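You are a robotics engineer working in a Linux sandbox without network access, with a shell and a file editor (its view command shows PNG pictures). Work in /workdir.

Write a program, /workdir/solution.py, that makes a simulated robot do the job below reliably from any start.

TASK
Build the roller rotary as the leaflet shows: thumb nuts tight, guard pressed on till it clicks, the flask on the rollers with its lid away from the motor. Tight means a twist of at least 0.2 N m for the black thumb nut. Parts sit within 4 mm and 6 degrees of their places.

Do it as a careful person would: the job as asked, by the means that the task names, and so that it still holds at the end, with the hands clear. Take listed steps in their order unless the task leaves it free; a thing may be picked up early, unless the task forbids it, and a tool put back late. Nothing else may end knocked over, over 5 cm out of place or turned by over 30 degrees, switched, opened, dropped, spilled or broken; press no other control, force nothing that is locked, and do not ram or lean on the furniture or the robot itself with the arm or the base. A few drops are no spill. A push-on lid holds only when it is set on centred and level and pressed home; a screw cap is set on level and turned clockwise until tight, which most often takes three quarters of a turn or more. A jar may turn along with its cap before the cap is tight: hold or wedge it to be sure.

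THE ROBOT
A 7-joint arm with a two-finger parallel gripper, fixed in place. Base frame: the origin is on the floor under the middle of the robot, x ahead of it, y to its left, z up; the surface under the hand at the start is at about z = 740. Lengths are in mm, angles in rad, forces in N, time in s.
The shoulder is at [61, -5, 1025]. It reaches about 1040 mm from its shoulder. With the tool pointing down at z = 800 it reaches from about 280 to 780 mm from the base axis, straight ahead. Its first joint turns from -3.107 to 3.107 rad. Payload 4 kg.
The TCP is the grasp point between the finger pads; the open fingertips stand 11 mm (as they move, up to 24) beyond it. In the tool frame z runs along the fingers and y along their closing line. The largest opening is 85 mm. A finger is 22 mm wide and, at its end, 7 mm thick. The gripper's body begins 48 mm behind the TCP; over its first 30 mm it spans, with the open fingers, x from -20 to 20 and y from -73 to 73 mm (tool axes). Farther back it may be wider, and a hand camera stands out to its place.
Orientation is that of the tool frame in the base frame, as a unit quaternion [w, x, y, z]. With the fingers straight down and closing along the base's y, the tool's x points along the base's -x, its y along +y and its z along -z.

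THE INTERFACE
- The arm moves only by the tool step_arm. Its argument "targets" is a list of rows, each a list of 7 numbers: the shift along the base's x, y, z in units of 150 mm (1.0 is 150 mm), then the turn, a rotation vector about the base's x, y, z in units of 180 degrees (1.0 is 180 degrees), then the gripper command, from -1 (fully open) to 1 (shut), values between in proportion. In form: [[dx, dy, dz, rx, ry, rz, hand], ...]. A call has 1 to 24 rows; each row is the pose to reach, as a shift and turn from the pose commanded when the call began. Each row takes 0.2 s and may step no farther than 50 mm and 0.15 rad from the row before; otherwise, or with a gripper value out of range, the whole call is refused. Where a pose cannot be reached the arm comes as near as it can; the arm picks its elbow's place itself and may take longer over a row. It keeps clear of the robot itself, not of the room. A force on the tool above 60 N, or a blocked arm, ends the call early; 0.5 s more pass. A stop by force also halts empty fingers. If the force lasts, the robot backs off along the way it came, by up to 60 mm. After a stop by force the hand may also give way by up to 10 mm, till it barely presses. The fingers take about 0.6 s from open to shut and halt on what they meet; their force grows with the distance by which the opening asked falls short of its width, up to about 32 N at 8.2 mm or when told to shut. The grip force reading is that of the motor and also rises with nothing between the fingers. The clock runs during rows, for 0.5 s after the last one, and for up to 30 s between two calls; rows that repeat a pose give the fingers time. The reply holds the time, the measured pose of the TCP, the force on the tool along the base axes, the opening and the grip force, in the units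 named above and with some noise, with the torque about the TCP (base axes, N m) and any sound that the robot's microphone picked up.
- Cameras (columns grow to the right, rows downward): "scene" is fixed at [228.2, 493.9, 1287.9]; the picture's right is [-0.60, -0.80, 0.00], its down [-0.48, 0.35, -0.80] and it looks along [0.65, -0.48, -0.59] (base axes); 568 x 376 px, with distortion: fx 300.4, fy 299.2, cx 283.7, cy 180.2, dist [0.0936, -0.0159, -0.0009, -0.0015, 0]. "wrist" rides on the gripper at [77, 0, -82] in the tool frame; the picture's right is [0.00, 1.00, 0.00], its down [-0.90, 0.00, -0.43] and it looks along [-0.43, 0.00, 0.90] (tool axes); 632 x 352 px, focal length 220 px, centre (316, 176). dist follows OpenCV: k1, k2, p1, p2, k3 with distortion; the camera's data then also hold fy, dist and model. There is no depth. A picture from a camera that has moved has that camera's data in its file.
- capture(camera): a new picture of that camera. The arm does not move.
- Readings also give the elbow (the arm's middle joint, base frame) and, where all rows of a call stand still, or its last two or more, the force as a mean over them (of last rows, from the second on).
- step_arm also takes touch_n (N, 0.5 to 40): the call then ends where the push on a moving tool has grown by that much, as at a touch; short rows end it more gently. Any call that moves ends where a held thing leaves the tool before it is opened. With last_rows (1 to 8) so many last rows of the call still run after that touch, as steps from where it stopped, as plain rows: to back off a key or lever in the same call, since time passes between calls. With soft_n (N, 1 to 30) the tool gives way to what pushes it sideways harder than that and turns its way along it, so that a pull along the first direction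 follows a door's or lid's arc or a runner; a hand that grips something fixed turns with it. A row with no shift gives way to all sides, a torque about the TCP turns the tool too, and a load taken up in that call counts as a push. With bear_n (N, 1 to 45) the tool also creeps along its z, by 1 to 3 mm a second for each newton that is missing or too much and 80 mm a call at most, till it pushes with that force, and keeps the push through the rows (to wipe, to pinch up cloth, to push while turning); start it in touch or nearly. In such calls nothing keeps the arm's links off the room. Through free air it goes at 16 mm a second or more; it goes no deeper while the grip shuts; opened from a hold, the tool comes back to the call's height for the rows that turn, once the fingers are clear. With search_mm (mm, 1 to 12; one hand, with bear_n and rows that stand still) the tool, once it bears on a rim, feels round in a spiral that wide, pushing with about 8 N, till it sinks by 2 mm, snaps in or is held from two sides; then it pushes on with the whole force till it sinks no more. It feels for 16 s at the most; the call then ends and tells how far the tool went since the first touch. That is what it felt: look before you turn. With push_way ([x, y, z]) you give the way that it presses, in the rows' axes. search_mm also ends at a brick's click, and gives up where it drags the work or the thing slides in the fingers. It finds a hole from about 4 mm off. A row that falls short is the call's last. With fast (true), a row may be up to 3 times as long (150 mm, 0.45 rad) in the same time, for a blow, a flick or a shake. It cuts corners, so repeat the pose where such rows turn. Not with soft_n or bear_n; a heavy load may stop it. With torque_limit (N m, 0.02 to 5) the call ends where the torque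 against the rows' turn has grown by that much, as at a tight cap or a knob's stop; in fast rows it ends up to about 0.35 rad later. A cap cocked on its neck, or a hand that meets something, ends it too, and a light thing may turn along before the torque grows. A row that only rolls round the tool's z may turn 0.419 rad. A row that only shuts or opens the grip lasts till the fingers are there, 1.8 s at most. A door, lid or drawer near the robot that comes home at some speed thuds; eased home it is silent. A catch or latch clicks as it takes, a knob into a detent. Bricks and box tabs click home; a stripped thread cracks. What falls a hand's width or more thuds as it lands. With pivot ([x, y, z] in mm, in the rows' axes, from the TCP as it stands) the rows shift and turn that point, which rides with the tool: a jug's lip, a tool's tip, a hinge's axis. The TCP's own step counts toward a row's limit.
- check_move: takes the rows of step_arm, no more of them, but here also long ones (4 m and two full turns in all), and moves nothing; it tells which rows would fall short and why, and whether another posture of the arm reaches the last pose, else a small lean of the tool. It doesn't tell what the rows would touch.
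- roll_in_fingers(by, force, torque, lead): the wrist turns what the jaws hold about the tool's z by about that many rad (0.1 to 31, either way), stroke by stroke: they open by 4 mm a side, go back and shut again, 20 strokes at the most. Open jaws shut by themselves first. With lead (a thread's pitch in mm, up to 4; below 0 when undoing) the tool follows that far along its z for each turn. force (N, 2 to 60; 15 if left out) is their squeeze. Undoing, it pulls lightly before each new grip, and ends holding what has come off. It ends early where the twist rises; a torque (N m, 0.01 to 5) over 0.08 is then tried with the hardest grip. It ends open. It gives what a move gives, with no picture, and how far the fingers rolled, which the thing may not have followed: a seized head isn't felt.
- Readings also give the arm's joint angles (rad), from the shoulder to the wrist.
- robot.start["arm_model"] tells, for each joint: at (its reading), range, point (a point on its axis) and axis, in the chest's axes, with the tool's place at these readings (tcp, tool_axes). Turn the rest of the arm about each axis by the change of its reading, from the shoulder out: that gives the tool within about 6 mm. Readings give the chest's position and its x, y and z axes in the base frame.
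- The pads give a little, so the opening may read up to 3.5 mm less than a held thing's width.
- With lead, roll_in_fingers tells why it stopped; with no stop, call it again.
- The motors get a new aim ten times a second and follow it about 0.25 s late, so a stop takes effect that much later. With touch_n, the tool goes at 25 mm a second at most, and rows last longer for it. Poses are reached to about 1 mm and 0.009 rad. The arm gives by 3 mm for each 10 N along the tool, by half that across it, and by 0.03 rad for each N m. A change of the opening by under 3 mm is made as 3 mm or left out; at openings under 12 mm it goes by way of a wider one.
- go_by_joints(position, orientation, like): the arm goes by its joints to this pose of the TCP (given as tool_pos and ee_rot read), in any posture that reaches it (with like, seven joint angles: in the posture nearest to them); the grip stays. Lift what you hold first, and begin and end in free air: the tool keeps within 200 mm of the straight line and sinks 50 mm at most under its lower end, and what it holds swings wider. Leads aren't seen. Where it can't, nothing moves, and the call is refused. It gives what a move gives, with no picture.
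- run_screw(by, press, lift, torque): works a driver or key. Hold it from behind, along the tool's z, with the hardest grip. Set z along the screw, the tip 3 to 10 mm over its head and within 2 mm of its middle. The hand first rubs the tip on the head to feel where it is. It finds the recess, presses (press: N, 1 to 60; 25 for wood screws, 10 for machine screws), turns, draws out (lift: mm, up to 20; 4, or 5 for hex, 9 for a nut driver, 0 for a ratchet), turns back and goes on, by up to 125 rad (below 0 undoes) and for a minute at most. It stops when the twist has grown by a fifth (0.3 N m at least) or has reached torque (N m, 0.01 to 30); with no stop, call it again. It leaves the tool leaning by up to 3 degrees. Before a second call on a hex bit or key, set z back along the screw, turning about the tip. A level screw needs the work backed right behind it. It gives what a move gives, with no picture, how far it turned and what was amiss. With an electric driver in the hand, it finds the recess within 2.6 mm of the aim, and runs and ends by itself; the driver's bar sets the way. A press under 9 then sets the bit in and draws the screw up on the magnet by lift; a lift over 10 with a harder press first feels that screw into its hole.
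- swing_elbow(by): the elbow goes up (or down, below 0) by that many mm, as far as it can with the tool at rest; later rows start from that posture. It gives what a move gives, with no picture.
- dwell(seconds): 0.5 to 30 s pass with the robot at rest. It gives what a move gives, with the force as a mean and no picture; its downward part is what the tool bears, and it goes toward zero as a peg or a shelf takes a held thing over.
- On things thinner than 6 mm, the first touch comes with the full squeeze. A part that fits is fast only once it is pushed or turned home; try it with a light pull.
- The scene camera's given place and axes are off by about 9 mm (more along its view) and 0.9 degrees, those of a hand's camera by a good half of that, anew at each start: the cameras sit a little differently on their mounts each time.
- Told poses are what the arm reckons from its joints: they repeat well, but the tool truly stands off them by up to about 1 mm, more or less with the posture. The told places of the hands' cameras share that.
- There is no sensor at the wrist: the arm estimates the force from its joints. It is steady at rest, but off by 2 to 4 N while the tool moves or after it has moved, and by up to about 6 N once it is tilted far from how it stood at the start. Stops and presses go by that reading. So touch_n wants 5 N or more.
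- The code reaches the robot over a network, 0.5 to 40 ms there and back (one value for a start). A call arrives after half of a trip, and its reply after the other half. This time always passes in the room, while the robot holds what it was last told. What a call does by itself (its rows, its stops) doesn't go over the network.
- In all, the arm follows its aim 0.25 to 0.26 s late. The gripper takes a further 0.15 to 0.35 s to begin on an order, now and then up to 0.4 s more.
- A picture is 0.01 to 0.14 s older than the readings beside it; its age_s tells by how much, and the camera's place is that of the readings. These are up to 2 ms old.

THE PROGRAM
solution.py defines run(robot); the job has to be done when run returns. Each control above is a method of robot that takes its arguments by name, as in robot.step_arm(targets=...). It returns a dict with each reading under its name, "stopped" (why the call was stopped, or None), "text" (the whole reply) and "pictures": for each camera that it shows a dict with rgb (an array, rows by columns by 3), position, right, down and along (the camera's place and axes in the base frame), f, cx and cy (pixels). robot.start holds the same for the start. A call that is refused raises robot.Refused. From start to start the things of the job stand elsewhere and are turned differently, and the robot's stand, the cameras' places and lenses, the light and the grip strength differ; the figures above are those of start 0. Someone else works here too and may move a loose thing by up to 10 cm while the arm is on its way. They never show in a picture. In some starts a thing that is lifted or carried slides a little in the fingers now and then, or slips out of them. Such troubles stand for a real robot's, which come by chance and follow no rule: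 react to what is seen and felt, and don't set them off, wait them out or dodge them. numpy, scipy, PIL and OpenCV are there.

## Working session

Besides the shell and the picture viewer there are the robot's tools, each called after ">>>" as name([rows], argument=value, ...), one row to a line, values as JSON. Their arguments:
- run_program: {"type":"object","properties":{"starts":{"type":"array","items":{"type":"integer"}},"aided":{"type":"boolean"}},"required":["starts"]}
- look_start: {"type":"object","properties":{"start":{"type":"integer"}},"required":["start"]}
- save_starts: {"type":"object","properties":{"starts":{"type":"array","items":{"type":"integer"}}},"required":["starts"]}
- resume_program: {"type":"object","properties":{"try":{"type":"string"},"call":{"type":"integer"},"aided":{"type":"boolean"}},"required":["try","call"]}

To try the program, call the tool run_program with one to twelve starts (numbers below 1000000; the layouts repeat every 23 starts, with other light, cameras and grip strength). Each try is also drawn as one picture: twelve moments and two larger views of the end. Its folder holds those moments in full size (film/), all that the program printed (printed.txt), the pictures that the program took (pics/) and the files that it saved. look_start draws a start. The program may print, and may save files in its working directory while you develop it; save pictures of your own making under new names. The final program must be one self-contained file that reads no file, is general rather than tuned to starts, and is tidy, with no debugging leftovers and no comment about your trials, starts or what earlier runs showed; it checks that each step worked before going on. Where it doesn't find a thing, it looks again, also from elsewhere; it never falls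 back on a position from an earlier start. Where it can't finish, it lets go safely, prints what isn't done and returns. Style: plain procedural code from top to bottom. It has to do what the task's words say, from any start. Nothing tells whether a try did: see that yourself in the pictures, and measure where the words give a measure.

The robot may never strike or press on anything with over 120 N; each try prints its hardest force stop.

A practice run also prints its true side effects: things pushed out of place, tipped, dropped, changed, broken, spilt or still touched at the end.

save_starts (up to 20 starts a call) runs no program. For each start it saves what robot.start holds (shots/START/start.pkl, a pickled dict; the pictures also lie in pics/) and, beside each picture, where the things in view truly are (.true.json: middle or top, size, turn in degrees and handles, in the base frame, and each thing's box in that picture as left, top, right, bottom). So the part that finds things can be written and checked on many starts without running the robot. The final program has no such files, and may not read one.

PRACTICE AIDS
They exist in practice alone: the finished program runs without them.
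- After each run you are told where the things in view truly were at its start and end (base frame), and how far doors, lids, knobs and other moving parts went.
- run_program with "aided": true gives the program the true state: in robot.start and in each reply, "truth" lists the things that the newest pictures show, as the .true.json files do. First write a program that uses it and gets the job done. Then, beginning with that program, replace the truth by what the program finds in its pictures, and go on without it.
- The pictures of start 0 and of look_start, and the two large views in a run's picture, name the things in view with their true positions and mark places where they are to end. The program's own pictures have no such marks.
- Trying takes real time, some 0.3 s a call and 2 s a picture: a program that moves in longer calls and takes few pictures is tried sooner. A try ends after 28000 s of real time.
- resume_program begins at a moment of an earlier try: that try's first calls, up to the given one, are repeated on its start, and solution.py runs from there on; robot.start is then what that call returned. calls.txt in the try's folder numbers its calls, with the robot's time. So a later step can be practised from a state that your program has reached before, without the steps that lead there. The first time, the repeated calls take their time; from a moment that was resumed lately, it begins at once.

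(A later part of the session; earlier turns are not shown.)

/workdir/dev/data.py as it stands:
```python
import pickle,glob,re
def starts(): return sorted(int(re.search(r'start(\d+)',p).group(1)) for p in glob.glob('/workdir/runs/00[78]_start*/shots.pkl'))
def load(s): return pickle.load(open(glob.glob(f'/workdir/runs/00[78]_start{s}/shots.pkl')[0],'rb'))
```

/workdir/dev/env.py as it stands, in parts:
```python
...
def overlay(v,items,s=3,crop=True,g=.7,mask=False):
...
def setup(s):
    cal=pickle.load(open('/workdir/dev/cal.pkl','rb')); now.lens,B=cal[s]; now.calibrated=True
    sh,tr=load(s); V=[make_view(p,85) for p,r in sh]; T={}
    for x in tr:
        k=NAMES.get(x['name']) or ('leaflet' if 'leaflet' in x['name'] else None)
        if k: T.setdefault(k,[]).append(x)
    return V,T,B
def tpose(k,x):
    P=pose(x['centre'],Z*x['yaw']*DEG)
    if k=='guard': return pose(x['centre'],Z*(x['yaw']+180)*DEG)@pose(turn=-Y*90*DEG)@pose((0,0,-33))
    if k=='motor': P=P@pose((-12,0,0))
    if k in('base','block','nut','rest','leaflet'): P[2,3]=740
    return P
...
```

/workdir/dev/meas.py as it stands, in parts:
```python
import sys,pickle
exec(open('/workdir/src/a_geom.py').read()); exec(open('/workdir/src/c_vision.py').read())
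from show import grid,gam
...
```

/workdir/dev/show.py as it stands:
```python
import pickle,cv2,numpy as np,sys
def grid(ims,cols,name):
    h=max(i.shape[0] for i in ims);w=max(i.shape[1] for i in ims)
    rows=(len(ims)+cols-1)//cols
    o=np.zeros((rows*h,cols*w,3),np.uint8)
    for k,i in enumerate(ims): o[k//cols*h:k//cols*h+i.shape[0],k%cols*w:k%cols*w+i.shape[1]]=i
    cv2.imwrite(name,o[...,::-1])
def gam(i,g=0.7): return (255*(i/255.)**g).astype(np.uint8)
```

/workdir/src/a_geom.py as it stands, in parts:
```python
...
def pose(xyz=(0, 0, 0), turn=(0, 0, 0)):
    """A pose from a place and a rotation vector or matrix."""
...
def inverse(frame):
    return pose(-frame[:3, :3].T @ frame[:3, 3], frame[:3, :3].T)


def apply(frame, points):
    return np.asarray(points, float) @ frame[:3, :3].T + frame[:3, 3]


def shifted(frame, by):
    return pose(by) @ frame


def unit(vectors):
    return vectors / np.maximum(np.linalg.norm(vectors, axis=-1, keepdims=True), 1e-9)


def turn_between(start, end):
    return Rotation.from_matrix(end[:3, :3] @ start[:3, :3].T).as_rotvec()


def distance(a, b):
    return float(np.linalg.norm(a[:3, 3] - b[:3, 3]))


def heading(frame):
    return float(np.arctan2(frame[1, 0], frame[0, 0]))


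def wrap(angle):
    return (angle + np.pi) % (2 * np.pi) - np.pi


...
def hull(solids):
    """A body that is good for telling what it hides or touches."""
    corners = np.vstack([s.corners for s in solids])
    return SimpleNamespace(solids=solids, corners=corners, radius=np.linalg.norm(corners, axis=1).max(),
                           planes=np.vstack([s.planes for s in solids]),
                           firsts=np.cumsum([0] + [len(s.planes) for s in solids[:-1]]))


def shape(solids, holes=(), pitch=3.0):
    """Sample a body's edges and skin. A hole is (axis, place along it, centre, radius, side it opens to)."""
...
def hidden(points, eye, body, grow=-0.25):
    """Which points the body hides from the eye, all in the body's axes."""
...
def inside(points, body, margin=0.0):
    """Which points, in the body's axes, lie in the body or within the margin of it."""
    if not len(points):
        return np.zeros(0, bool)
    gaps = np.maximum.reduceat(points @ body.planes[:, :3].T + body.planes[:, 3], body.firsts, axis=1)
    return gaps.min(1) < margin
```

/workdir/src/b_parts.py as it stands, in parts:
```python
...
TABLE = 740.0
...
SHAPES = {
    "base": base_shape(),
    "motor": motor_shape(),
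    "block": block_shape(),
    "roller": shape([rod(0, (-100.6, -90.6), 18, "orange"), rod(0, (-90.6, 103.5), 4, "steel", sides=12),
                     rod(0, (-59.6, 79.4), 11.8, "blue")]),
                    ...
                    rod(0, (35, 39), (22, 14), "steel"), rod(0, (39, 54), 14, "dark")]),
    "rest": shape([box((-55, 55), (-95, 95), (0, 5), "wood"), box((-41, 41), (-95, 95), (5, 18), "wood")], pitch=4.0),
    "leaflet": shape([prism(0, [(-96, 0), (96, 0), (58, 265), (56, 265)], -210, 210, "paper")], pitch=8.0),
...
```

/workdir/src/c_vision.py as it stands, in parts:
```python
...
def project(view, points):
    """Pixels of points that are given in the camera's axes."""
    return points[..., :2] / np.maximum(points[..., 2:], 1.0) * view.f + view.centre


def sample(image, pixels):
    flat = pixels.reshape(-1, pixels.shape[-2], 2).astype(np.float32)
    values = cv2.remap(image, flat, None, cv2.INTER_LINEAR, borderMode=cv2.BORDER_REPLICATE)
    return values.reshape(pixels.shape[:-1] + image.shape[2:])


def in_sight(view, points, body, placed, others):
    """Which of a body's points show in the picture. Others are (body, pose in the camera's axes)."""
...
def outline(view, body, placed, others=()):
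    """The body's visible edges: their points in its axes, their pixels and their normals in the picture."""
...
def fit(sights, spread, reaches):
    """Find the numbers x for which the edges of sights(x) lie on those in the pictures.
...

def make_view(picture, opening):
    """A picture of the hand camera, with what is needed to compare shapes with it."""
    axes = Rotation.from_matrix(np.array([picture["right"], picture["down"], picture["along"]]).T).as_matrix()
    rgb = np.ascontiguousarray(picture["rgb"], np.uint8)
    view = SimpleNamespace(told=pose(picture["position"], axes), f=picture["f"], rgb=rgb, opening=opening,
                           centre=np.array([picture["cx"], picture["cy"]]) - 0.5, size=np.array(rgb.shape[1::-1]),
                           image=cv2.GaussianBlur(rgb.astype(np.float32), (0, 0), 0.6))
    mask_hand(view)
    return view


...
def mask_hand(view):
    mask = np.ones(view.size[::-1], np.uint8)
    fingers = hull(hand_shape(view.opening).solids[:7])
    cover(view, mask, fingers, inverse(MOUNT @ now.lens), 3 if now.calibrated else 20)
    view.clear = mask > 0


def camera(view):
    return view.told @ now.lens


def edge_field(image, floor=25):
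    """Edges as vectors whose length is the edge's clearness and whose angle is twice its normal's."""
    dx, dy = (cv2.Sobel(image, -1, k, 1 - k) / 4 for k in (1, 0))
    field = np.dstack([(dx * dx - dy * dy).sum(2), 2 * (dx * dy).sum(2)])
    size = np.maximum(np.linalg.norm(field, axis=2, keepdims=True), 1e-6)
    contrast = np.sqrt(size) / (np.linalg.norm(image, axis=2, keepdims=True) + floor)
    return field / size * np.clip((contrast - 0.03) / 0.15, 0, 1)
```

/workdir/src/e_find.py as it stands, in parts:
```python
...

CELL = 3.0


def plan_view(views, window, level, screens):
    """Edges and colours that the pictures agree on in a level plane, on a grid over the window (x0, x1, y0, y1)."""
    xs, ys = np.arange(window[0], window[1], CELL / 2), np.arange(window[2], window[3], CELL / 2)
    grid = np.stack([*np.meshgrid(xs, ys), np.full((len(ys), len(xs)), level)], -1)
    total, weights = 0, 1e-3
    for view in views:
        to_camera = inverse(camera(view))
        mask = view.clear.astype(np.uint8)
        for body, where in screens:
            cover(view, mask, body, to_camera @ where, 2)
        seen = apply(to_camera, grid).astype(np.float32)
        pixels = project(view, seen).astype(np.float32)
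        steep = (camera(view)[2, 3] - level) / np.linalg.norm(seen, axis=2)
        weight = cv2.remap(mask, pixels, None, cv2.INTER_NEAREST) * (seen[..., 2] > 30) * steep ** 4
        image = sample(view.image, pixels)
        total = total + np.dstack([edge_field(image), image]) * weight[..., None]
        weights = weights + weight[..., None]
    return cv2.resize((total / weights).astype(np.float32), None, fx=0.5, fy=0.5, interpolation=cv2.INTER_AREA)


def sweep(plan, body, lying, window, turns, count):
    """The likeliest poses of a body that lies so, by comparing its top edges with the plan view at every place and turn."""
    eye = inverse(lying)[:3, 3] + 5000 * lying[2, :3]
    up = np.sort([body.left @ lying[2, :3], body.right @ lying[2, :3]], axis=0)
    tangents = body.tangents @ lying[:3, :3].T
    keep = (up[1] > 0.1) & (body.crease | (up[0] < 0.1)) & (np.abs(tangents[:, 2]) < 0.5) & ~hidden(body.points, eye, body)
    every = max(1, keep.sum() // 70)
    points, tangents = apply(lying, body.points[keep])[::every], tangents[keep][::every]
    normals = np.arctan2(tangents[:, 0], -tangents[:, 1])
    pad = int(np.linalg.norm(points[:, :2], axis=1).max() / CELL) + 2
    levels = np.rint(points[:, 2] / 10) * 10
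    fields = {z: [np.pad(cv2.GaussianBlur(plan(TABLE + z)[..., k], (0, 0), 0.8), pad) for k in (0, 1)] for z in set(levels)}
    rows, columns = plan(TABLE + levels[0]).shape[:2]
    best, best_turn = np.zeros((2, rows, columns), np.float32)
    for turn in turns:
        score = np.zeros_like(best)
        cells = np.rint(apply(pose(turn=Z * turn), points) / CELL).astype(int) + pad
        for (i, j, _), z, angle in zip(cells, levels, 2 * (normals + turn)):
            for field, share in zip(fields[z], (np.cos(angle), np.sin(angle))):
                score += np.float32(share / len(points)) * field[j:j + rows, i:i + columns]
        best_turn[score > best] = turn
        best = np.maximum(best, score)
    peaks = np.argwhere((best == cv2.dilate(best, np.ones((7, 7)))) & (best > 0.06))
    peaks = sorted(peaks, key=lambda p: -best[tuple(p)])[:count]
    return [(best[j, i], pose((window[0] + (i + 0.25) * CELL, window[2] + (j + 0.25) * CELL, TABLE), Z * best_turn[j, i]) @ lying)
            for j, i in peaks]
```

View /workdir/dev/a.png

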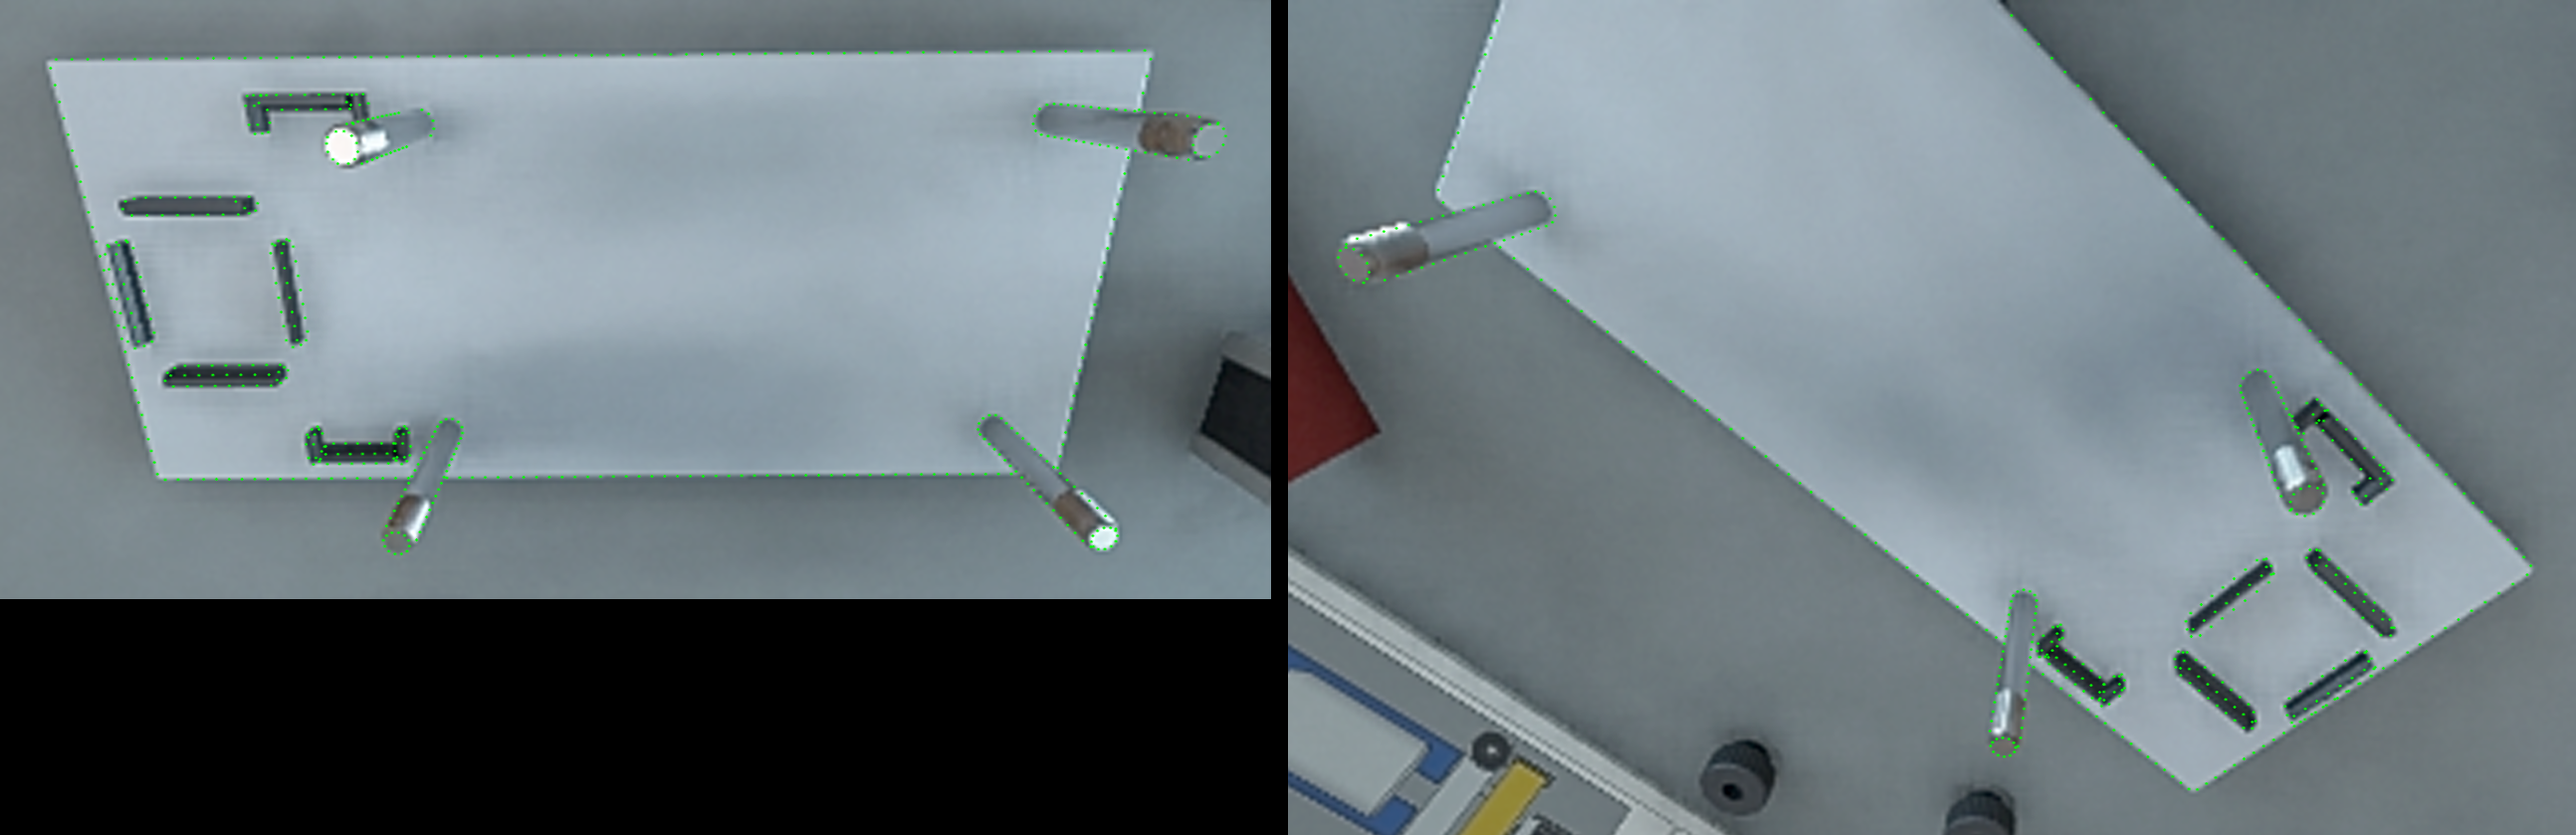

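```bash
cd /workdir && cat >> src/b_parts.py <<'E'

# The ways that each kind can lie: which of its axes is up, and how high its origin is then. It is laid out in the first.
LYING = {
    "motor": [(Z, 21), (X, 19.5)],
    "block": [(Z, 0), (Y, 10), (-Z, 50), (X, 54)],
    "roller": [(Z, 18)],
    "bar": [(Z, 5), (Y, 10)],
    "nut": [(Z, 0), (-Z, 20.5), (X, 13)],
    "guard": [(X, 11), (Z, 0), (-X, 11), (-Z, 66), (Y, 46)],
    "flask": [(Z, 30), (X, 54)],
    "rest": [(Z, 0)],
}


def lying_pose(up, height):
    turn = X * np.pi if up[2] < 0 else np.cross(up, Z) * np.pi / 2
    return pose((0, 0, height), turn)


def turns_about(axis, count):
    return [pose(turn=axis * 2 * np.pi * k / count) for k in range(count)]


# The turns that leave each kind looking and working the same.
ALIKE = {
    "motor": turns_about(X, 4),
    "block": turns_about(Z, 2),
    "roller": turns_about(X, 72),
    "bar": turns_about(Z, 2) + turns_about(X, 2)[1:] + turns_about(Y, 2)[1:],
    "nut": turns_about(Z, 24),
    "guard": [pose()],
    "flask": turns_about(X, 72),
}
E
python - <<'E'
s=open('src/c_vision.py').read()
s+='''

def has_colour(name, colours):
    """Which colours, given relative to the table's, go by this name."""
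    hue, saturation, value = cv2.cvtColor(colours[None].astype(np.float32), cv2.COLOR_RGB2HSV)[0].T
    if name in HUES:
        middle, spread, least = HUES[name]
        return (np.abs(wrap((hue - middle) * DEG)) < spread * DEG) & (saturation > least)
    low, high = GREYS[name]
    return (saturation < 0.38) & (low < value) & (value < high)


def colour_share(views, body, places, others):
    """How much of a body has the right colour in the pictures, with each of its colours counting the same."""
    votes = {}
    for view, at, around in zip(views, places, others):
        facing = (unit(inverse(at)[:3, 3] - body.skin) * body.skin_normals).sum(1) > 0.35
        facing[facing] = in_sight(view, body.skin[facing], body, at, around)
        if facing.sum() > 2:
            centre = apply(camera(view) @ at, body.corners.mean(0))
            angles = np.arange(32) * np.pi / 16
            ring = np.c_[centre[:2] + (body.radius + 8) * np.c_[np.cos(angles), np.sin(angles)], np.full(32, TABLE)]
            table = np.median(sample(view.image, project(view, apply(inverse(camera(view)), ring))), axis=0) + 1
            colours = sample(view.image, project(view, apply(at, body.skin[facing]))) / table
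            for name in set(body.colours[facing]):
                votes.setdefault(name, []).extend(has_colour(name, colours[body.colours[facing] == name]))
    return float(np.mean([np.mean(v) for v in votes.values()])) if votes else 0.0
'''
s=s.replace('''def make_view(''','''HUES = {"red": (0, 11, 0.4), "orange": (22, 12, 0.45), "yellow": (45, 13, 0.45), "brass": (38, 15, 0.3),
        "blue": (218, 15, 0.4), "wood": (30, 20, 0.14)}  # hue, its spread, least saturation
GREYS = {"dark": (0, 0.82), "grey": (1.05, 99), "steel": (0.6, 99), "paper": (0.9, 99)}  # brightness


def make_view(''',1).replace("pictures\n\nHUES","pictures\n\nHUES")
open('src/c_vision.py','w').write(s)

s=open('src/e_find.py').read()
s=s.replace('''    return [(best[j, i], pose((window[0] + (i + 0.25) * CELL, window[2] + (j + 0.25) * CELL, TABLE), Z * best_turn[j, i]) @ lying)
            for j, i in peaks]
''','''    return [pose((window[0] + (i + 0.25) * CELL, window[2] + (j + 0.25) * CELL, TABLE), Z * best_turn[j, i]) @ lying
            for j, i in peaks]
''')
s+='''

def planner(views, window):
    screens = [(SHAPES[t.kind], t.at) for t in now.things if t.kind == "leaflet"]
    return functools.cache(lambda level: plan_view(views, window, level, screens))


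def nudged(at, body, by):
    """The pose, shifted and turned about the body's middle."""
    middle = apply(at, body.corners.mean(0))
    return pose(middle + by[:3], by[3:6]) @ pose(-middle) @ at


def around(view, but=None):
    """The known things that could hide something in a picture, in the camera's axes."""
    return [(SHAPES[t.kind], inverse(camera(view)) @ t.at) for t in now.things if t is not but and t.kind != "rest"]


def best_views(views, body, at, count, but=None):
    """The pictures that show most of a body, and nearest."""
    points = body.points[::max(1, len(body.points) // 40)]
    nothing = hull([box((0, 1), (0, 1), (9000, 9001), "dark")])
    nothing.radius = body.radius
    worth = []
    for view in views:
        placed = inverse(camera(view)) @ at
        share = in_sight(view, points, nothing, placed, around(view, but)).mean()
        worth.append((share > 0.3) * share / np.linalg.norm(placed[:3, 3]) ** 2)
    return [views[k] for k in np.argsort(worth)[::-1][:count] if worth[k] > 0]


def refine(kind, at, views, spread, reaches, but=None):
    """The pose near the given one that fits the pictures best, and how like the kind it looks there (0 to 1)."""
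    body = SHAPES[kind]
    if not views:
        return at, 0.0
    backs, others = [inverse(camera(v)) for v in views], [around(v, but) for v in views]
    by, met = fit(lambda x: [(v, body, back @ nudged(at, body, x), o) for v, back, o in zip(views, backs, others)],
                  spread, reaches)
    at = nudged(at, body, by)
    return at, met * (0.3 + 0.7 * colour_share(views, body, [back @ at for back in backs], others))


def play(kind, shift):
    """How far a thing that lies on the table may be from a guess: shifts, then turns."""
    rolls = kind in ("roller", "flask")
    return [shift, shift, 2 * shift if rolls else 0.7] + [0.03 * shift if rolls else 0.004] * 2 + [0.03 * shift]


def overlaps(kind, at, thing):
    """Whether a body at this pose would stand within another thing."""
    a, b, relative = SHAPES[kind], SHAPES[thing.kind], inverse(thing.at) @ at
    return distance(at, thing.at) < a.radius + b.radius and (
        inside(apply(relative, a.cloud), b, -2.5).mean() > 0.05 or inside(apply(inverse(relative), b.cloud), a, -2.5).mean() > 0.05
        or (kind == thing.kind and np.linalg.norm(apply(relative, a.corners.mean(0)) - a.corners.mean(0)) < 15))


def find(wanted, views, window, any_way=False):
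    """Add to the known things those of the wanted kinds (with their numbers) that the pictures show in a window."""
    plan, guesses = planner(views, window), []
    for kind, count in wanted.items():
        body = SHAPES[kind]
        for up, height in LYING[kind] if any_way else LYING[kind][:1]:
            steps = 1 if kind == "nut" and up[2] else 4 * int(body.radius / 5 + 3)
            for at in sweep(plan, body, lying_pose(up, height), window, np.arange(steps) * 2 * np.pi / steps, count + 5):
                for turn in turns_about(Z, 2 if kind in ("motor", "flask") else 1):
                    guess = pose(at[:3, 3], turn[:3, :3] @ at[:3, :3])
                    guesses.append((kind, *refine(kind, guess, best_views(views, body, guess, 3), play(kind, 3), (5, 3, 2, 2))))
    wanted = dict(wanted)
    now.guesses = guesses
    for kind, at, likeness in sorted(guesses, key=lambda g: -g[2]):
        if wanted[kind] and likeness > LEAST_LIKENESS[kind] and not any(
                overlaps(kind, at, t) for t in now.things if "rest" not in (kind, t.kind)):
            now.things.append(SimpleNamespace(kind=kind, at=at, done=False, likeness=likeness))
            wanted[kind] -= 1


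def find_leaflets(views):
    window, body = (500, 1100, -760, 640), SHAPES["leaflet"]
    footprint = shape([box((-210, 210), (-96, 96), (0, 1), "paper")])
    for at in sweep(planner(views, window), footprint, pose(), window, np.arange(-120, -60, 1.5) * DEG, 10):
        at, likeness = refine("leaflet", at, best_views(views, body, at, 4), [15, 15, 1, 0.003, 0.003, 0.04], (12, 8, 5, 3, 2))
        now.guesses.append(("leaflet", at, likeness))
        if likeness > LEAST_LIKENESS["leaflet"] and not any(overlaps("leaflet", at, t) for t in now.things):
            now.things.append(SimpleNamespace(kind="leaflet", at=at, done=True, likeness=likeness))


def calibrate(views, at, reaches):
    """Fit the base's pose and the hand camera's true place on its mount together. Returns that pose and the fit."""
    body, lens = SHAPES["base"], now.lens

    def base_at(x):
        return shifted(at @ pose(turn=Z * x[8]), (x[6], x[7], 0))

    x, met = fit(lambda x: [(v, body, inverse(v.told @ lens @ pose(x[:3], x[3:6])) @ base_at(x), around(v)) for v in views],
                 [6] * 3 + [0.012] * 3 + [5, 5, 0.03], reaches)
    return base_at(x), lens @ pose(x[:3], x[3:6]), met


def find_base(one_way, other_way):
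    """Find the base in pictures that were taken with the hand spun two opposite ways, and calibrate the camera on it."""
    window, plate = (330, 950, -450, 500), shape(SHAPES["base"].solids[:1])
    first, second = (sweep(planner(views, window), plate, pose(), window, np.arange(0, 180, 2.5) * DEG, 5)
                     for views in (one_way, other_way))
    fits = []
    for a, b in itertools.product(first, second):
        if distance(a, b) < 40 and abs(np.sin(heading(a) - heading(b))) < 0.1:
            error = (b - a)[:3, 3] / 2
            now.lens = pose(one_way[0].told[:3, :3].T @ error)
            fits += [calibrate(one_way + other_way, shifted(a, error) @ turn, (8, 6, 4, 3, 2, 2)) for turn in turns_about(Z, 2)]
    at, now.lens, met = max(fits, key=lambda f: f[2], default=(None, pose(), 0))
    now.fits = [round(f[2], 2) for f in fits]
    if met > LEAST_LIKENESS["base"]:
        now.calibrated = True
        for view in one_way + other_way:
            mask_hand(view)
        return at
'''
s=s.replace("CELL = 3.0\n","CELL = 3.0\nLEAST_LIKENESS = dict(base=0.6, leaflet=0.45, rest=0.25, motor=0.4, block=0.45, roller=0.4, bar=0.45, nut=0.5, guard=0.45, flask=0.45)\n")
open('src/e_find.py','w').write(s)
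E
cd dev && cat > t5.py <<'E'
from env import *
st={}
for s in [int(a) for a in sys.argv[1:]] or starts():
    _,T,B=setup(s); now.lens=pose(); now.calibrated=False; now.things=[]; now.guesses=[]
    V=[make_view(p,85) for p,r in load(s)[0][:10]]; t=time.time()
    b=find_base(V[:5],V[5:]); now.things.append(SimpleNamespace(kind='base',at=b,done=True,likeness=1)); t1=time.time()-t
    find_leaflets(V); lg=now.guesses; t2=time.time()-t
    find(dict(rest=1,motor=1,block=2,roller=2,bar=2,nut=4,guard=1,flask=1),V,(280,1000,-620,700))
    msg=[]
    def err(k,at):
        e=[(distance(tpose(k,x),at),min(np.linalg.norm(turn_between(tpose(k,x)@a,at)) for a in ALIKE.get(k,turns_about(Z,2) if k=='rest' else [pose()]))/DEG) for x in T.get(k,[])]
        return min(e,default=(999,0))
    for k,xs in T.items():
        got=[t_ for t_ in now.things if t_.kind==k]
        if len(got)<len(xs): msg.append(f'MISS {k}')
        for g in got:
            e=err(k,g.at)
            if e[0]>4.5 or e[1]>(15 if k in('flask','nut') else 5): msg.append(f'{k} off {e[0]:.0f} {e[1]:.0f} at {g.at[:2,3].round()} l{g.likeness:.2f}')
            else: st.setdefault(k,[[],[]])[0].append(g.likeness)
    for k,at,l in now.guesses+lg:
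        if err(k,at)[0]>25 and not any(overlaps(k,at,t_) for t_ in now.things if t_.kind!='rest'): st.setdefault(k,[[],[]])[1].append(l)
    print(s,now.fits,round(t1,1),round(t2,1),round(time.time()-t,1),msg)
for k,(a,b) in st.items(): print(k,np.sort(a)[:4],np.sort(b)[-4:])
E
python t5.py
```

```text
0 [0.36, 0.79, 0.34, 0.38, 0.34, 0.36, 0.34, 0.34, 0.35, 0.33, 0.34, 0.35, 0.35, 0.34, 0.35, 0.35] 2.9 3.9 12.8 ['leaflet off 18 0 at [ 885. -438.] l0.75', 'MISS rest']
1 [0.38, 0.87, 0.32, 0.35, 0.32, 0.35, 0.37, 0.37, 0.37, 0.31, 0.35, 0.38, 0.34, 0.36] 2.7 3.8 12.3 ['MISS rest', 'MISS leaflet']
2 [0.36, 0.75, 0.34, 0.33, 0.33, 0.32, 0.3, 0.33] 1.9 2.8 11.3 ['MISS rest']
3 [0.38, 0.85, 0.33, 0.6, 0.35, 0.37, 0.35, 0.34, 0.39, 0.38, 0.36, 0.32] 2.4 3.3 12.1 ['MISS rest', 'leaflet off 5 1 at [885.  78.] l0.81', 'leaflet off 71 0 at [ 884. -399.] l0.70']
4 [0.4, 0.79, 0.26, 0.29, 0.34, 0.28] 1.7 2.6 10.8 ['rest off 18 0 at [724. 489.] l0.40']
5 [0.43, 0.86, 0.36, 0.35, 0.35, 0.38, 0.41, 0.36, 0.4, 0.37] 2.2 3.1 11.5 ['guard off 46 90 at [ 382. -156.] l0.88', 'leaflet off 494 1 at [ 884. -517.] l0.78', 'MISS rest']
6 [0.75, 0.32, 0.52, 0.27, 0.36, 0.36, 0.48, 0.32, 0.31, 0.3, 0.35, 0.33, 0.36, 0.34] 2.8 3.8 12.5 ['leaflet off 88 0 at [ 860. -154.] l0.61']
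7 [0.33, 0.77, 0.36, 0.55, 0.4, 0.31, 0.4, 0.29, 0.42, 0.28] 2.4 3.4 11.9 ['MISS flask', 'leaflet off 5 0 at [908. 185.] l0.53', 'leaflet off 601 4 at [ 934. -419.] l0.81', 'MISS rest']
8 [0.38, 0.82, 0.3, 0.27] 1.5 2.5 11.3 ['MISS flask', 'MISS rest']
9 [0.42, 0.91, 0.34, 0.36, 0.33, 0.36, 0.38, 0.37, 0.37, 0.36, 0.35, 0.37] 2.5 3.5 12.5 ['MISS flask', 'leaflet off 5 0 at [876.  72.] l0.70', 'MISS rest']
10 [0.85, 0.4, 0.67, 0.31, 0.56, 0.35, 0.3, 0.33, 0.24, 0.29] 2.2 3.2 11.7 ['MISS flask', 'leaflet off 443 0 at [ 935. -391.] l0.63', 'MISS rest']
11 [0.36, 0.82, 0.32, 0.61, 0.32, 0.37, 0.36, 0.38, 0.36, 0.37, 0.29, 0.36, 0.3, 0.79, 0.27, 0.52] 3.2 4.2 13.0 ['flask off 5 6 at [743. 302.] l0.45', 'leaflet off 425 0 at [ 885. -441.] l0.53', 'MISS rest']
13 [0.33, 0.77, 0.32, 0.51, 0.32, 0.34, 0.33, 0.27, 0.35, 0.36, 0.36, 0.39] 2.5 3.5 12.0 ['MISS flask', 'guard off 62 143 at [399. -75.] l0.85', 'MISS leaflet', 'rest off 41 0 at [669. 419.] l0.31']
20 [0.77, 0.33, 0.2, 0.22, 0.23, 0.21, 0.23, 0.19] 2.1 3.0 11.5 ['flask off 10 2 at [778. 565.] l0.50', 'MISS leaflet', 'MISS rest']
base [1 1 1 1] []
motor [0.67 0.72 0.73 0.74] [0.18 0.19 0.2  0.21]
block [0.77 0.79 0.8  0.8 ] [0.37 0.39 0.4  0.43]
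bar [0.61 0.63 0.66 0.68] [0.34 0.35 0.39 0.45]
roller [0.66 0.68 0.68 0.69] [0.2  0.2  0.21 0.21]
flask [0.68 0.72 0.81 0.82] [0.32 0.34 0.36 0.42]
nut [0.84 0.85 0.87 0.88] [0.3  0.42 0.48 0.51]
guard [0.73 0.74 0.77 0.78] [0.3  0.3  0.31 0.36]
leaflet [0.78 0.78 0.83 0.86] [0.   0.   0.33 0.34]
rest [0.62] [0.19 0.2  0.24 0.31]
```

```bash
cd /workdir/dev && cat > t6.py <<'E'
from env import *
ims=[]
for s,k in [(5,'guard'),(13,'guard'),(8,'flask'),(9,'flask'),(20,'flask'),(13,'flask')]:
    V,T,B=setup(s); now.things=[]; P=tpose(k,T[k][0]); print(T[k][0])
    vs=best_views(V[:10],SHAPES[k],P,2)
    for v in vs: ims.append(cv2.resize(overlay(v,[(SHAPES[k],P)],4),(250,250)))
    W=(P[0,3]-100,P[0,3]+100,P[1,3]-100,P[1,3]+100)
    m=plan_view(V[:10],W,770 if k=='flask' else 760,[])
    e=np.linalg.norm(m[...,:2],axis=2); a=np.arctan2(m[...,1],m[...,0])
    hsv=np.dstack([(a/np.pi*90+90),255*np.ones_like(e),np.clip(e*400,0,255)]).astype(np.uint8)
    ims.append(cv2.resize(cv2.cvtColor(hsv,cv2.COLOR_HSV2RGB),(250,250)))
grid(ims,6,'a.png')
E
python t6.py
```

```text
{'name': 'wheel guard', 'centre': [357.0, -176.0, 751.0], 'size': [22.0, 92.0, 66.0], 'yaw': 128.0, 'tilt': 90, 'foot_top_z': [740.0, 762.0]}
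{'name': 'wheel guard', 'centre': [367.0, -81.0, 751.0], 'size': [22.0, 92.0, 66.0], 'yaw': 46.0, 'tilt': 90, 'foot_top_z': [740.0, 762.0]}
{'name': 'steel flask', 'centre': [721.0, 287.0, 780.0], 'size': [108.0, 54.0, 54.0], 'yaw': -95.0, 'tilt': 2, 'foot_top_z': [752.0, 808.0]}
{'name': 'steel flask', 'centre': [688.0, 273.0, 767.0], 'size': [108.0, 54.0, 54.0], 'yaw': 131.0, 'tilt': 6, 'foot_top_z': [737.0, 796.0]}
{'name': 'steel flask', 'centre': [787.0, 567.0, 767.0], 'size': [108.0, 54.0, 54.0], 'yaw': 101.0, 'tilt': 63, 'foot_top_z': [731.0, 803.0]}
{'name': 'steel flask', 'centre': [821.0, 449.0, 767.0], 'size': [108.0, 54.0, 54.0], 'yaw': -102.0, 'tilt': 150, 'foot_top_z': [730.0, 804.0]}
```

View /workdir/dev/a.png

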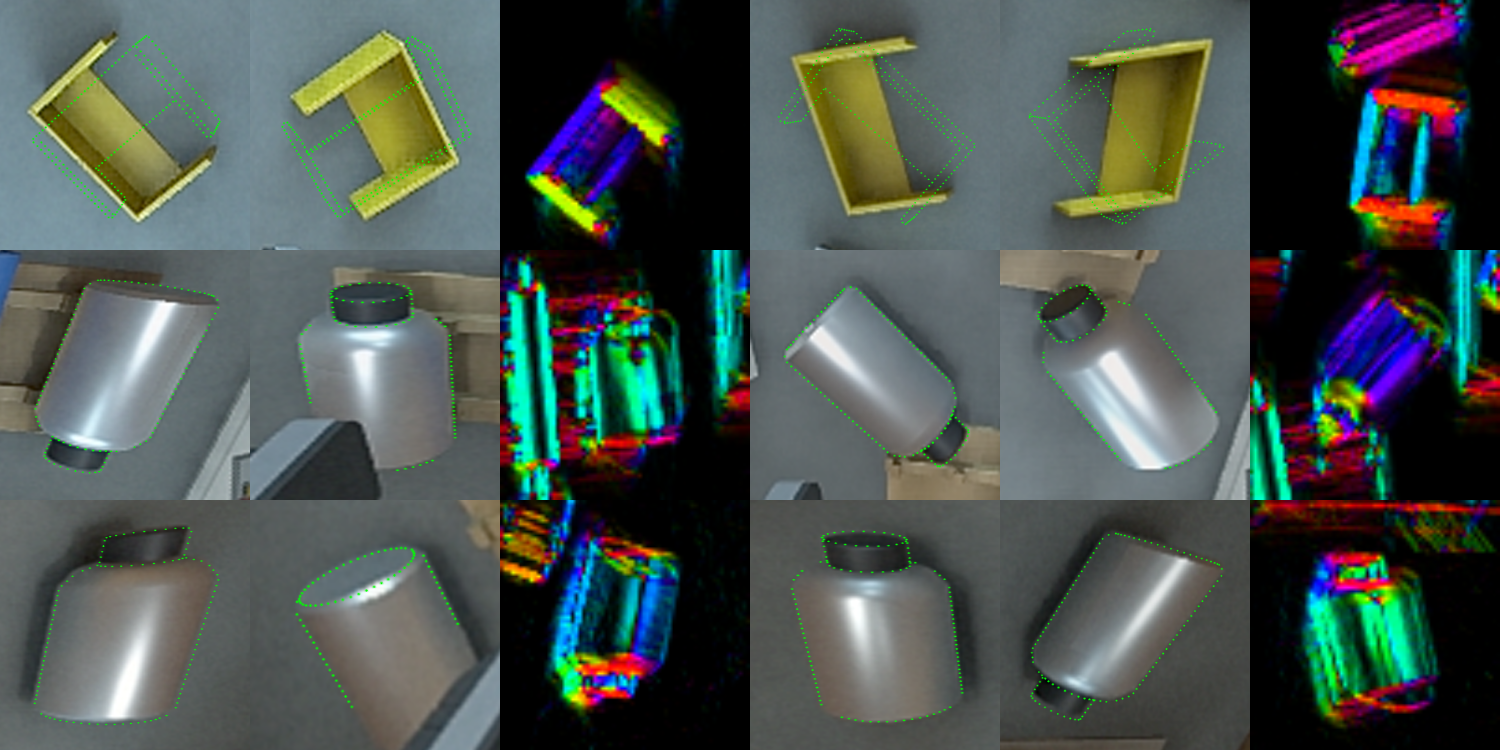

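```bash
cd /workdir && python - <<'E'
s=open('src/b_parts.py').read()
s=s.replace('''box((-41, 41), (-95, 95), (5, 18), "wood")], pitch=4.0),''','''box((-41, -31), (-95, 95), (5, 14), "wood"),
                   box((19, 29), (-95, 95), (5, 14), "wood")], pitch=4.0),''')
s=s.replace('''
# The ways that''','''SHAPES["rest"].cloud = shape([box((-55, 55), (-95, 95), (0, 5), "wood"), box((-41, 41), (-95, 95), (5, 18), "wood")]).cloud

# The ways that''')
open('src/b_parts.py','w').write(s)
s=open('src/c_vision.py').read()
s=s.replace('''    mask_hand(view)
    return view''','''    view.field = cv2.GaussianBlur(edge_field(view.image), (0, 0), 1.0)
    mask_hand(view)
    return view''')
open('src/c_vision.py','w').write(s)
s=open('src/e_find.py').read()
s=s.replace('''def refine(''','''def grope(kind, at, views, shifts, turns, but=None):
    """Of the poses that these level shifts and turns make of a guess, the one whose outline meets most edges."""
    body = SHAPES[kind]
    sights = []
    for view in views:
        back = inverse(camera(view))
        points, _, normals = outline(view, body, back @ at, around(view, but))
        if len(points):
            every = len(points) // 90 + 1
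            sights.append((view, back, points[::every], 2 * np.arctan2(normals[::every, 1], normals[::every, 0])))
    best = (-np.inf, at)
    for turn in turns:
        turned, score = nudged(at, body, np.r_[0, 0, 0, Z * turn]), np.zeros(len(shifts))
        for view, back, points, angles in sights:
            field = sample(view.field, project(view, apply(back @ turned, points) + (shifts @ back[:3, :3].T)[:, None]))
            score += (field[..., 0] * np.cos(angles) + field[..., 1] * np.sin(angles)).mean(1)
        best = max(best, (score.max(), shifted(turned, shifts[score.argmax()])), key=lambda b: b[0])
    return best[1]


def level_grid(along, across, step, turn=0.0):
    u, v = np.meshgrid(np.arange(-along, along + 0.1, step), np.arange(-across, across + 0.1, step))
    return apply(pose(turn=Z * turn), np.c_[u.ravel(), v.ravel(), 0 * u.ravel()])


def refine(''')
a=s.index('def find(wanted'); b=s.index('def calibrate')
s=s[:a]+'''def find(wanted, views, window, any_way=False):
    """Add to the known things those of the wanted kinds (with their numbers) that the pictures show in a window."""
    plan, guesses = planner(views, window), []
    for kind, count in wanted.items():
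        body, vague = SHAPES[kind], kind in ("flask", "rest")
        for up, height in LYING[kind] if any_way else LYING[kind][:1]:
            steps = 1 if kind == "nut" and up[2] else 4 * int(body.radius / 5 + 3)
            peaks = sweep(plan, body, lying_pose(up, height), window, np.arange(steps) * 2 * np.pi / steps)
            for at in itertools.islice((p for p in peaks if is_free(kind, p)), count + (7 if vague else 4)):
                near = best_views(views, body, at, 3)
                for turn in turns_about(Z, 2 if kind in ("motor", "flask", "rest") else 1):
                    guess = pose(at[:3, 3], turn[:3, :3] @ at[:3, :3])
                    if vague:
                        guess = grope(kind, guess, near, level_grid(24, 24, 3), np.arange(-15, 16, 5) * DEG)
                    guesses.append((kind, *refine(kind, guess, near, play(kind, 3), (5, 3, 2, 2))))
    admit(guesses, dict(wanted))


def is_free(kind, at):
    return not any(overlaps(kind, at, t) for t in now.things if (kind == "rest") == (t.kind == "rest") or t.kind == "leaflet")


def admit(guesses, wanted):
    """Take the likeliest guesses (kind, pose, likeness) among the known things."""
    now.guesses += guesses
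    for kind, at, likeness in sorted(guesses, key=lambda g: -g[2]):
        if wanted[kind] and likeness > LEAST_LIKENESS[kind] and is_free(kind, at):
            now.things.append(SimpleNamespace(kind=kind, at=at, done=False, likeness=likeness))
            wanted[kind] -= 1


def find_leaflets(views):
    window, body = (500, 1100, -760, 640), SHAPES["leaflet"]
    footprint, guesses = shape([box((-210, 210), (-96, 96), (0, 1), "paper")]), []
    for at in sweep(planner(views, window), footprint, pose(), window, np.arange(-120, -60, 1.5) * DEG)[:16]:
        for _ in range(2):
            near = best_views(views, body, at, 5)
            at = grope("leaflet", at, near, level_grid(150, 6, 3, heading(at)), np.array([-1, 0, 1]) * DEG)
        guesses.append(("leaflet", *refine("leaflet", at, near, [5, 5, 1, 0.003, 0.003, 0.02], (5, 3, 2))))
    admit(guesses, {"leaflet": 3})


'''+s[b:]
s=s.replace("def sweep(plan, body, lying, window, turns, count):","def sweep(plan, body, lying, window, turns):").replace("-best[tuple(p)])[:count]","-best[tuple(p)])[:200]")
s=s.replace("np.arange(0, 180, 2.5) * DEG, 5)","np.arange(0, 180, 2.5) * DEG)[:4]")
s=s.replace("leaflet=0.45, rest=0.25, motor=0.4, block=0.45, roller=0.4, bar=0.45, nut=0.5, guard=0.45, flask=0.45","leaflet=0.5, rest=0.4, motor=0.45, block=0.55, roller=0.45, bar=0.5, nut=0.6, guard=0.5, flask=0.5")
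open('src/e_find.py','w').write(s)
s=open('dev/t5.py').read()
s=s.replace("    find(dict(rest=1,motor=1,block=2,roller=2,bar=2,nut=4,guard=1,flask=1),V,(280,1000,-620,700))","    find(dict(motor=1,block=2,roller=2,bar=2,nut=4,guard=1),V,(280,1000,-620,700)); find(dict(rest=1,flask=1),V,(280,1000,-620,700))").replace("now.guesses+lg","now.guesses").replace("print(s,now.fits,","print(s,")
s=s.replace("            if e[0]>4.5","            if k=='guard' or (k=='leaflet' and e[0]>300): st.setdefault(k,[[],[]])[0].append(g.likeness)\n            elif e[0]>5.5")
s=s.replace("    print(s,","    if sum(t_.kind=='leaflet' for t_ in now.things)!=2: msg.append('leaflets!=2')\n    print(s,")
open('dev/t5.py','w').write(s)
E
cd dev; python t5.py
```

```text
0 2.0 3.4 16.4 ['MISS leaflet', 'MISS rest', 'leaflets!=2']
1 1.7 3.0 15.2 ['MISS rest', 'MISS leaflet', 'leaflets!=2']
2 1.5 2.5 15.6 []
3 2.4 3.6 17.1 ['MISS rest']
4 1.8 3.0 16.2 ['rest off 42 0 at [748. 485.] l0.44']
5 1.7 2.9 15.7 ['rest off 39 0 at [708. 323.] l0.48']
6 2.3 3.6 16.8 ['MISS flask', 'leaflets!=2']
7 2.4 3.7 16.6 []
8 1.5 2.7 15.8 ['MISS rest', 'leaflets!=2']
9 2.3 3.7 16.5 ['MISS rest']
10 2.1 3.4 15.8 ['MISS flask', 'MISS rest', 'leaflets!=2']
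11 2.1 3.4 15.7 ['MISS rest', 'leaflets!=2']
13 2.1 3.4 16.5 []
20 1.6 2.7 15.7 ['MISS leaflet', 'leaflets!=2']
base [1 1 1 1] []
motor [0.67 0.72 0.73 0.74] [0.18 0.2  0.21 0.21]
block [0.77 0.79 0.8  0.8 ] [0.37 0.39 0.4  0.43]
bar [0.63 0.63 0.66 0.68] [0.35 0.36 0.39 0.45]
roller [0.66 0.68 0.68 0.69] [0.16 0.18 0.2  0.21]
flask [0.73 0.78 0.79 0.82] [0.45 0.45 0.59 0.63]
nut [0.84 0.85 0.87 0.88] [0.24 0.3  0.42 0.48]
guard [0.73 0.74 0.77 0.78] [0.3  0.3  0.31 0.36]
leaflet [0.54 0.6  0.7  0.78] [0.14 0.14 0.39 0.47]
rest [0.77 0.8  0.8  0.81] [0.44 0.44 0.48 0.53]
```

```bash
cd /workdir && python - <<'E'
s=open('src/e_find.py').read()
a=s.index('def sweep('); b=s.index('def planner')
s=s[:a]+'''def colour_map(plan, name):
    """Where a plan view shows a colour."""
    colours = plan[..., 2:] + 1
    brightness = colours.mean(2)
    tint = np.median((colours / brightness[..., None])[brightness > 10], axis=0) if brightness.max() > 10 else 1
    table = cv2.medianBlur(np.minimum(brightness, 255).astype(np.uint8), 35)[..., None] * tint + 1
    return has_colour(name, (colours / table).reshape(-1, 3)).reshape(brightness.shape).astype(np.float32)


def sweep(plan, body, lying, window, turns):
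    """Poses of a body that lies so, the likeliest first: its top is compared with the plan view at every place and turn."""
    up = lying[2, :3]
    eye = inverse(lying)[:3, 3] + 5000 * up
    facing = np.sort([body.left @ up, body.right @ up], axis=0)
    edges = np.flatnonzero((facing[1] > 0.1) & (body.crease | (facing[0] < 0.1)) & (np.abs(body.tangents @ up) < 0.5) &
                           ~hidden(body.points, eye, body))
    edges = edges[::len(edges) // 90 + 1]
    top = (body.skin_normals @ up > 0.5) & ~hidden(body.skin, eye, body)
    patches = [np.flatnonzero(top & (body.colours == name)) for name in sorted(set(body.colours[top]))]
    patches = [patch[np.linspace(0, len(patch) - 1, 9).astype(int)] for patch in patches]
    pad = int(2 * body.radius / CELL)

    @functools.cache
    def layer(level, what):
        image = plan(TABLE + level)
        return np.pad(cv2.GaussianBlur(image[..., what] if what in (0, 1) else colour_map(image, what), (0, 0), 0.8), pad)

    def under(point, what):
        i, j = np.rint(point[:2] / CELL).astype(int) + pad
        return layer(round(point[2] / 10) * 10, what)[j:-2 * pad + j or None, i:-2 * pad + i or None]

    best, best_turn = 0, 0
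    for turn in turns:
        at = pose(turn=Z * turn) @ lying
        tangents = body.tangents[edges] @ at[:3, :3].T
        angles = (2 * np.arctan2(tangents[:, 0], -tangents[:, 1])).astype(np.float32)
        met = sum(np.cos(a) * under(p, 0) + np.sin(a) * under(p, 1) for p, a in zip(apply(at, body.points[edges]), angles))
        colour = sum(under(apply(at, body.skin[k]), body.colours[k]) for patch in patches for k in patch)
        score = met / len(edges) * (0.15 + colour / (9 * len(patches)))
        best, best_turn = np.maximum(best, score), np.where(score > best, turn, best_turn)
    peaks = sorted(np.argwhere((best == cv2.dilate(best, np.ones((7, 7)))) & (best > 0.04)), key=lambda p: -best[tuple(p)])
    return [pose((window[0] + (i + 0.25) * CELL, window[2] + (j + 0.25) * CELL, TABLE), Z * best_turn[j, i]) @ lying
            for j, i in peaks[:100]]


'''+s[b:]
s=s.replace("count + (7 if vague else 4)","count + (6 if vague else 3)")
open('src/e_find.py','w').write(s)
E
cd dev; cat >> t5.py <<'E'
if len(sys.argv)>1:
    for k,at,l in now.guesses:
        if k in sys.argv[0:1] or k in('leaflet','flask','rest'): print(k,at[:3,3].round(),round(heading(at)/DEG),round(l,2))
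E
python t5.py; python t5.py 0
```

```text
0 2.6 4.0 17.8 ['MISS leaflet', 'MISS rest', 'leaflets!=2']
0 2.5 3.9 17.9 ['MISS leaflet', 'MISS rest', 'leaflets!=2']
base [1] []
motor [0.7] []
block [0.79 0.81] [0.23 0.27 0.28]
bar [0.75 0.84] [0.33 0.34 0.43]
roller [0.69 0.69] []
flask [0.82] [0.2  0.21 0.24 0.31]
nut [0.91 0.93 0.93 0.94] [0.05 0.08]
guard [0.89] [0.34 0.36]
leaflet [0.86] []
rest [] [0.17 0.24 0.28 0.31]
leaflet [868. 106. 741.] -90 0.86
leaflet [ 690. -339.  740.] -91 0.12
leaflet [ 681. -100.  740.] -88 0.1
leaflet [ 885. -307.  740.] -90 0.5
leaflet [ 879. -267.  740.] -91 0.0
leaflet [667.  56. 739.] -90 0.16
leaflet [ 689. -339.  740.] -91 0.12
leaflet [669. 165. 740.] -89 0.18
leaflet [875. -77. 740.] -92 0.0
leaflet [ 689. -339.  740.] -91 0.12
leaflet [868. 106. 741.] -90 0.86
leaflet [868. 106. 741.] -90 0.86
leaflet [ 695. -341.  740.] -90 0.13
leaflet [ 885. -307.  740.] -90 0.5
leaflet [ 689. -512.  740.] -90 0.08
leaflet [667.  52. 739.] -89 0.21
rest [657. 424. 740.] 0 0.31
rest [656. 399. 740.] 178 0.17
rest [678. 408. 740.] 3 0.11
rest [677. 407. 740.] -178 0.11
rest [658. 427. 740.] -1 0.28
rest [675. 415. 740.] -177 0.13
rest [656. 425. 740.] -178 0.21
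rest [657. 425. 740.] 0 0.24
rest [659. 389. 740.] 3 0.17
rest [655. 355. 740.] 177 0.14
rest [656. 354. 740.] -1 0.17
rest [655. 355. 740.] 177 0.14
rest [ 746. -502.  740.] -180 0.07
rest [ 748. -502.  740.] 0 0.07
flask [876. 396. 765.] -127 0.82
flask [865. 403. 773.] 50 0.19
flask [ 791. -524.  772.] -179 0.18
flask [ 798. -522.  773.] -5 0.31
flask [ 921. -534.  772.] -89 0.2
flask [ 920. -513.  773.] 83 0.24
flask [ 826. -459.  773.] -173 0.15
flask [ 825. -459.  771.] 7 0.21
flask [ 835. -459.  770.] 5 0.2
flask [ 826. -459.  770.] -172 0.15
flask [590. 430. 764.] 93 0.16
flask [588. 411. 762.] -94 0.11
flask [ 726. -534.  772.] -90 0.15
flask [ 727. -487.  771.] 91 0.13Traceback (most recent call last):
  File "/workdir/dev/t5.py", line 7, in <module>
    find_leaflets(V); lg=now.guesses; t2=time.time()-t
    ~~~~~~~~~~~~~^^^
  File "/workdir/src/e_find.py", line 188, in find_leaflets
    near = best_views(views, body, at, 5)
  File "/workdir/src/e_find.py", line 96, in best_views
    share = in_sight(view, points, nothing, placed, around(view, but)).mean()
                                                    ~~~~~~^^^^^^^^^^^
  File "/workdir/src/e_find.py", line 85, in around
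    return [(SHAPES[t.kind], inverse(camera(view)) @ t.at) for t in now.things if t is not but and t.kind != "rest"]
                             ~~~~~~~~~~~~~~~~~~~~~~^~~~~~
ValueError: matmul: Input operand 1 does not have enough dimensions (has 0, gufunc core with signature (n?,k),(k,m?)->(n?,m?) requires 1)
```

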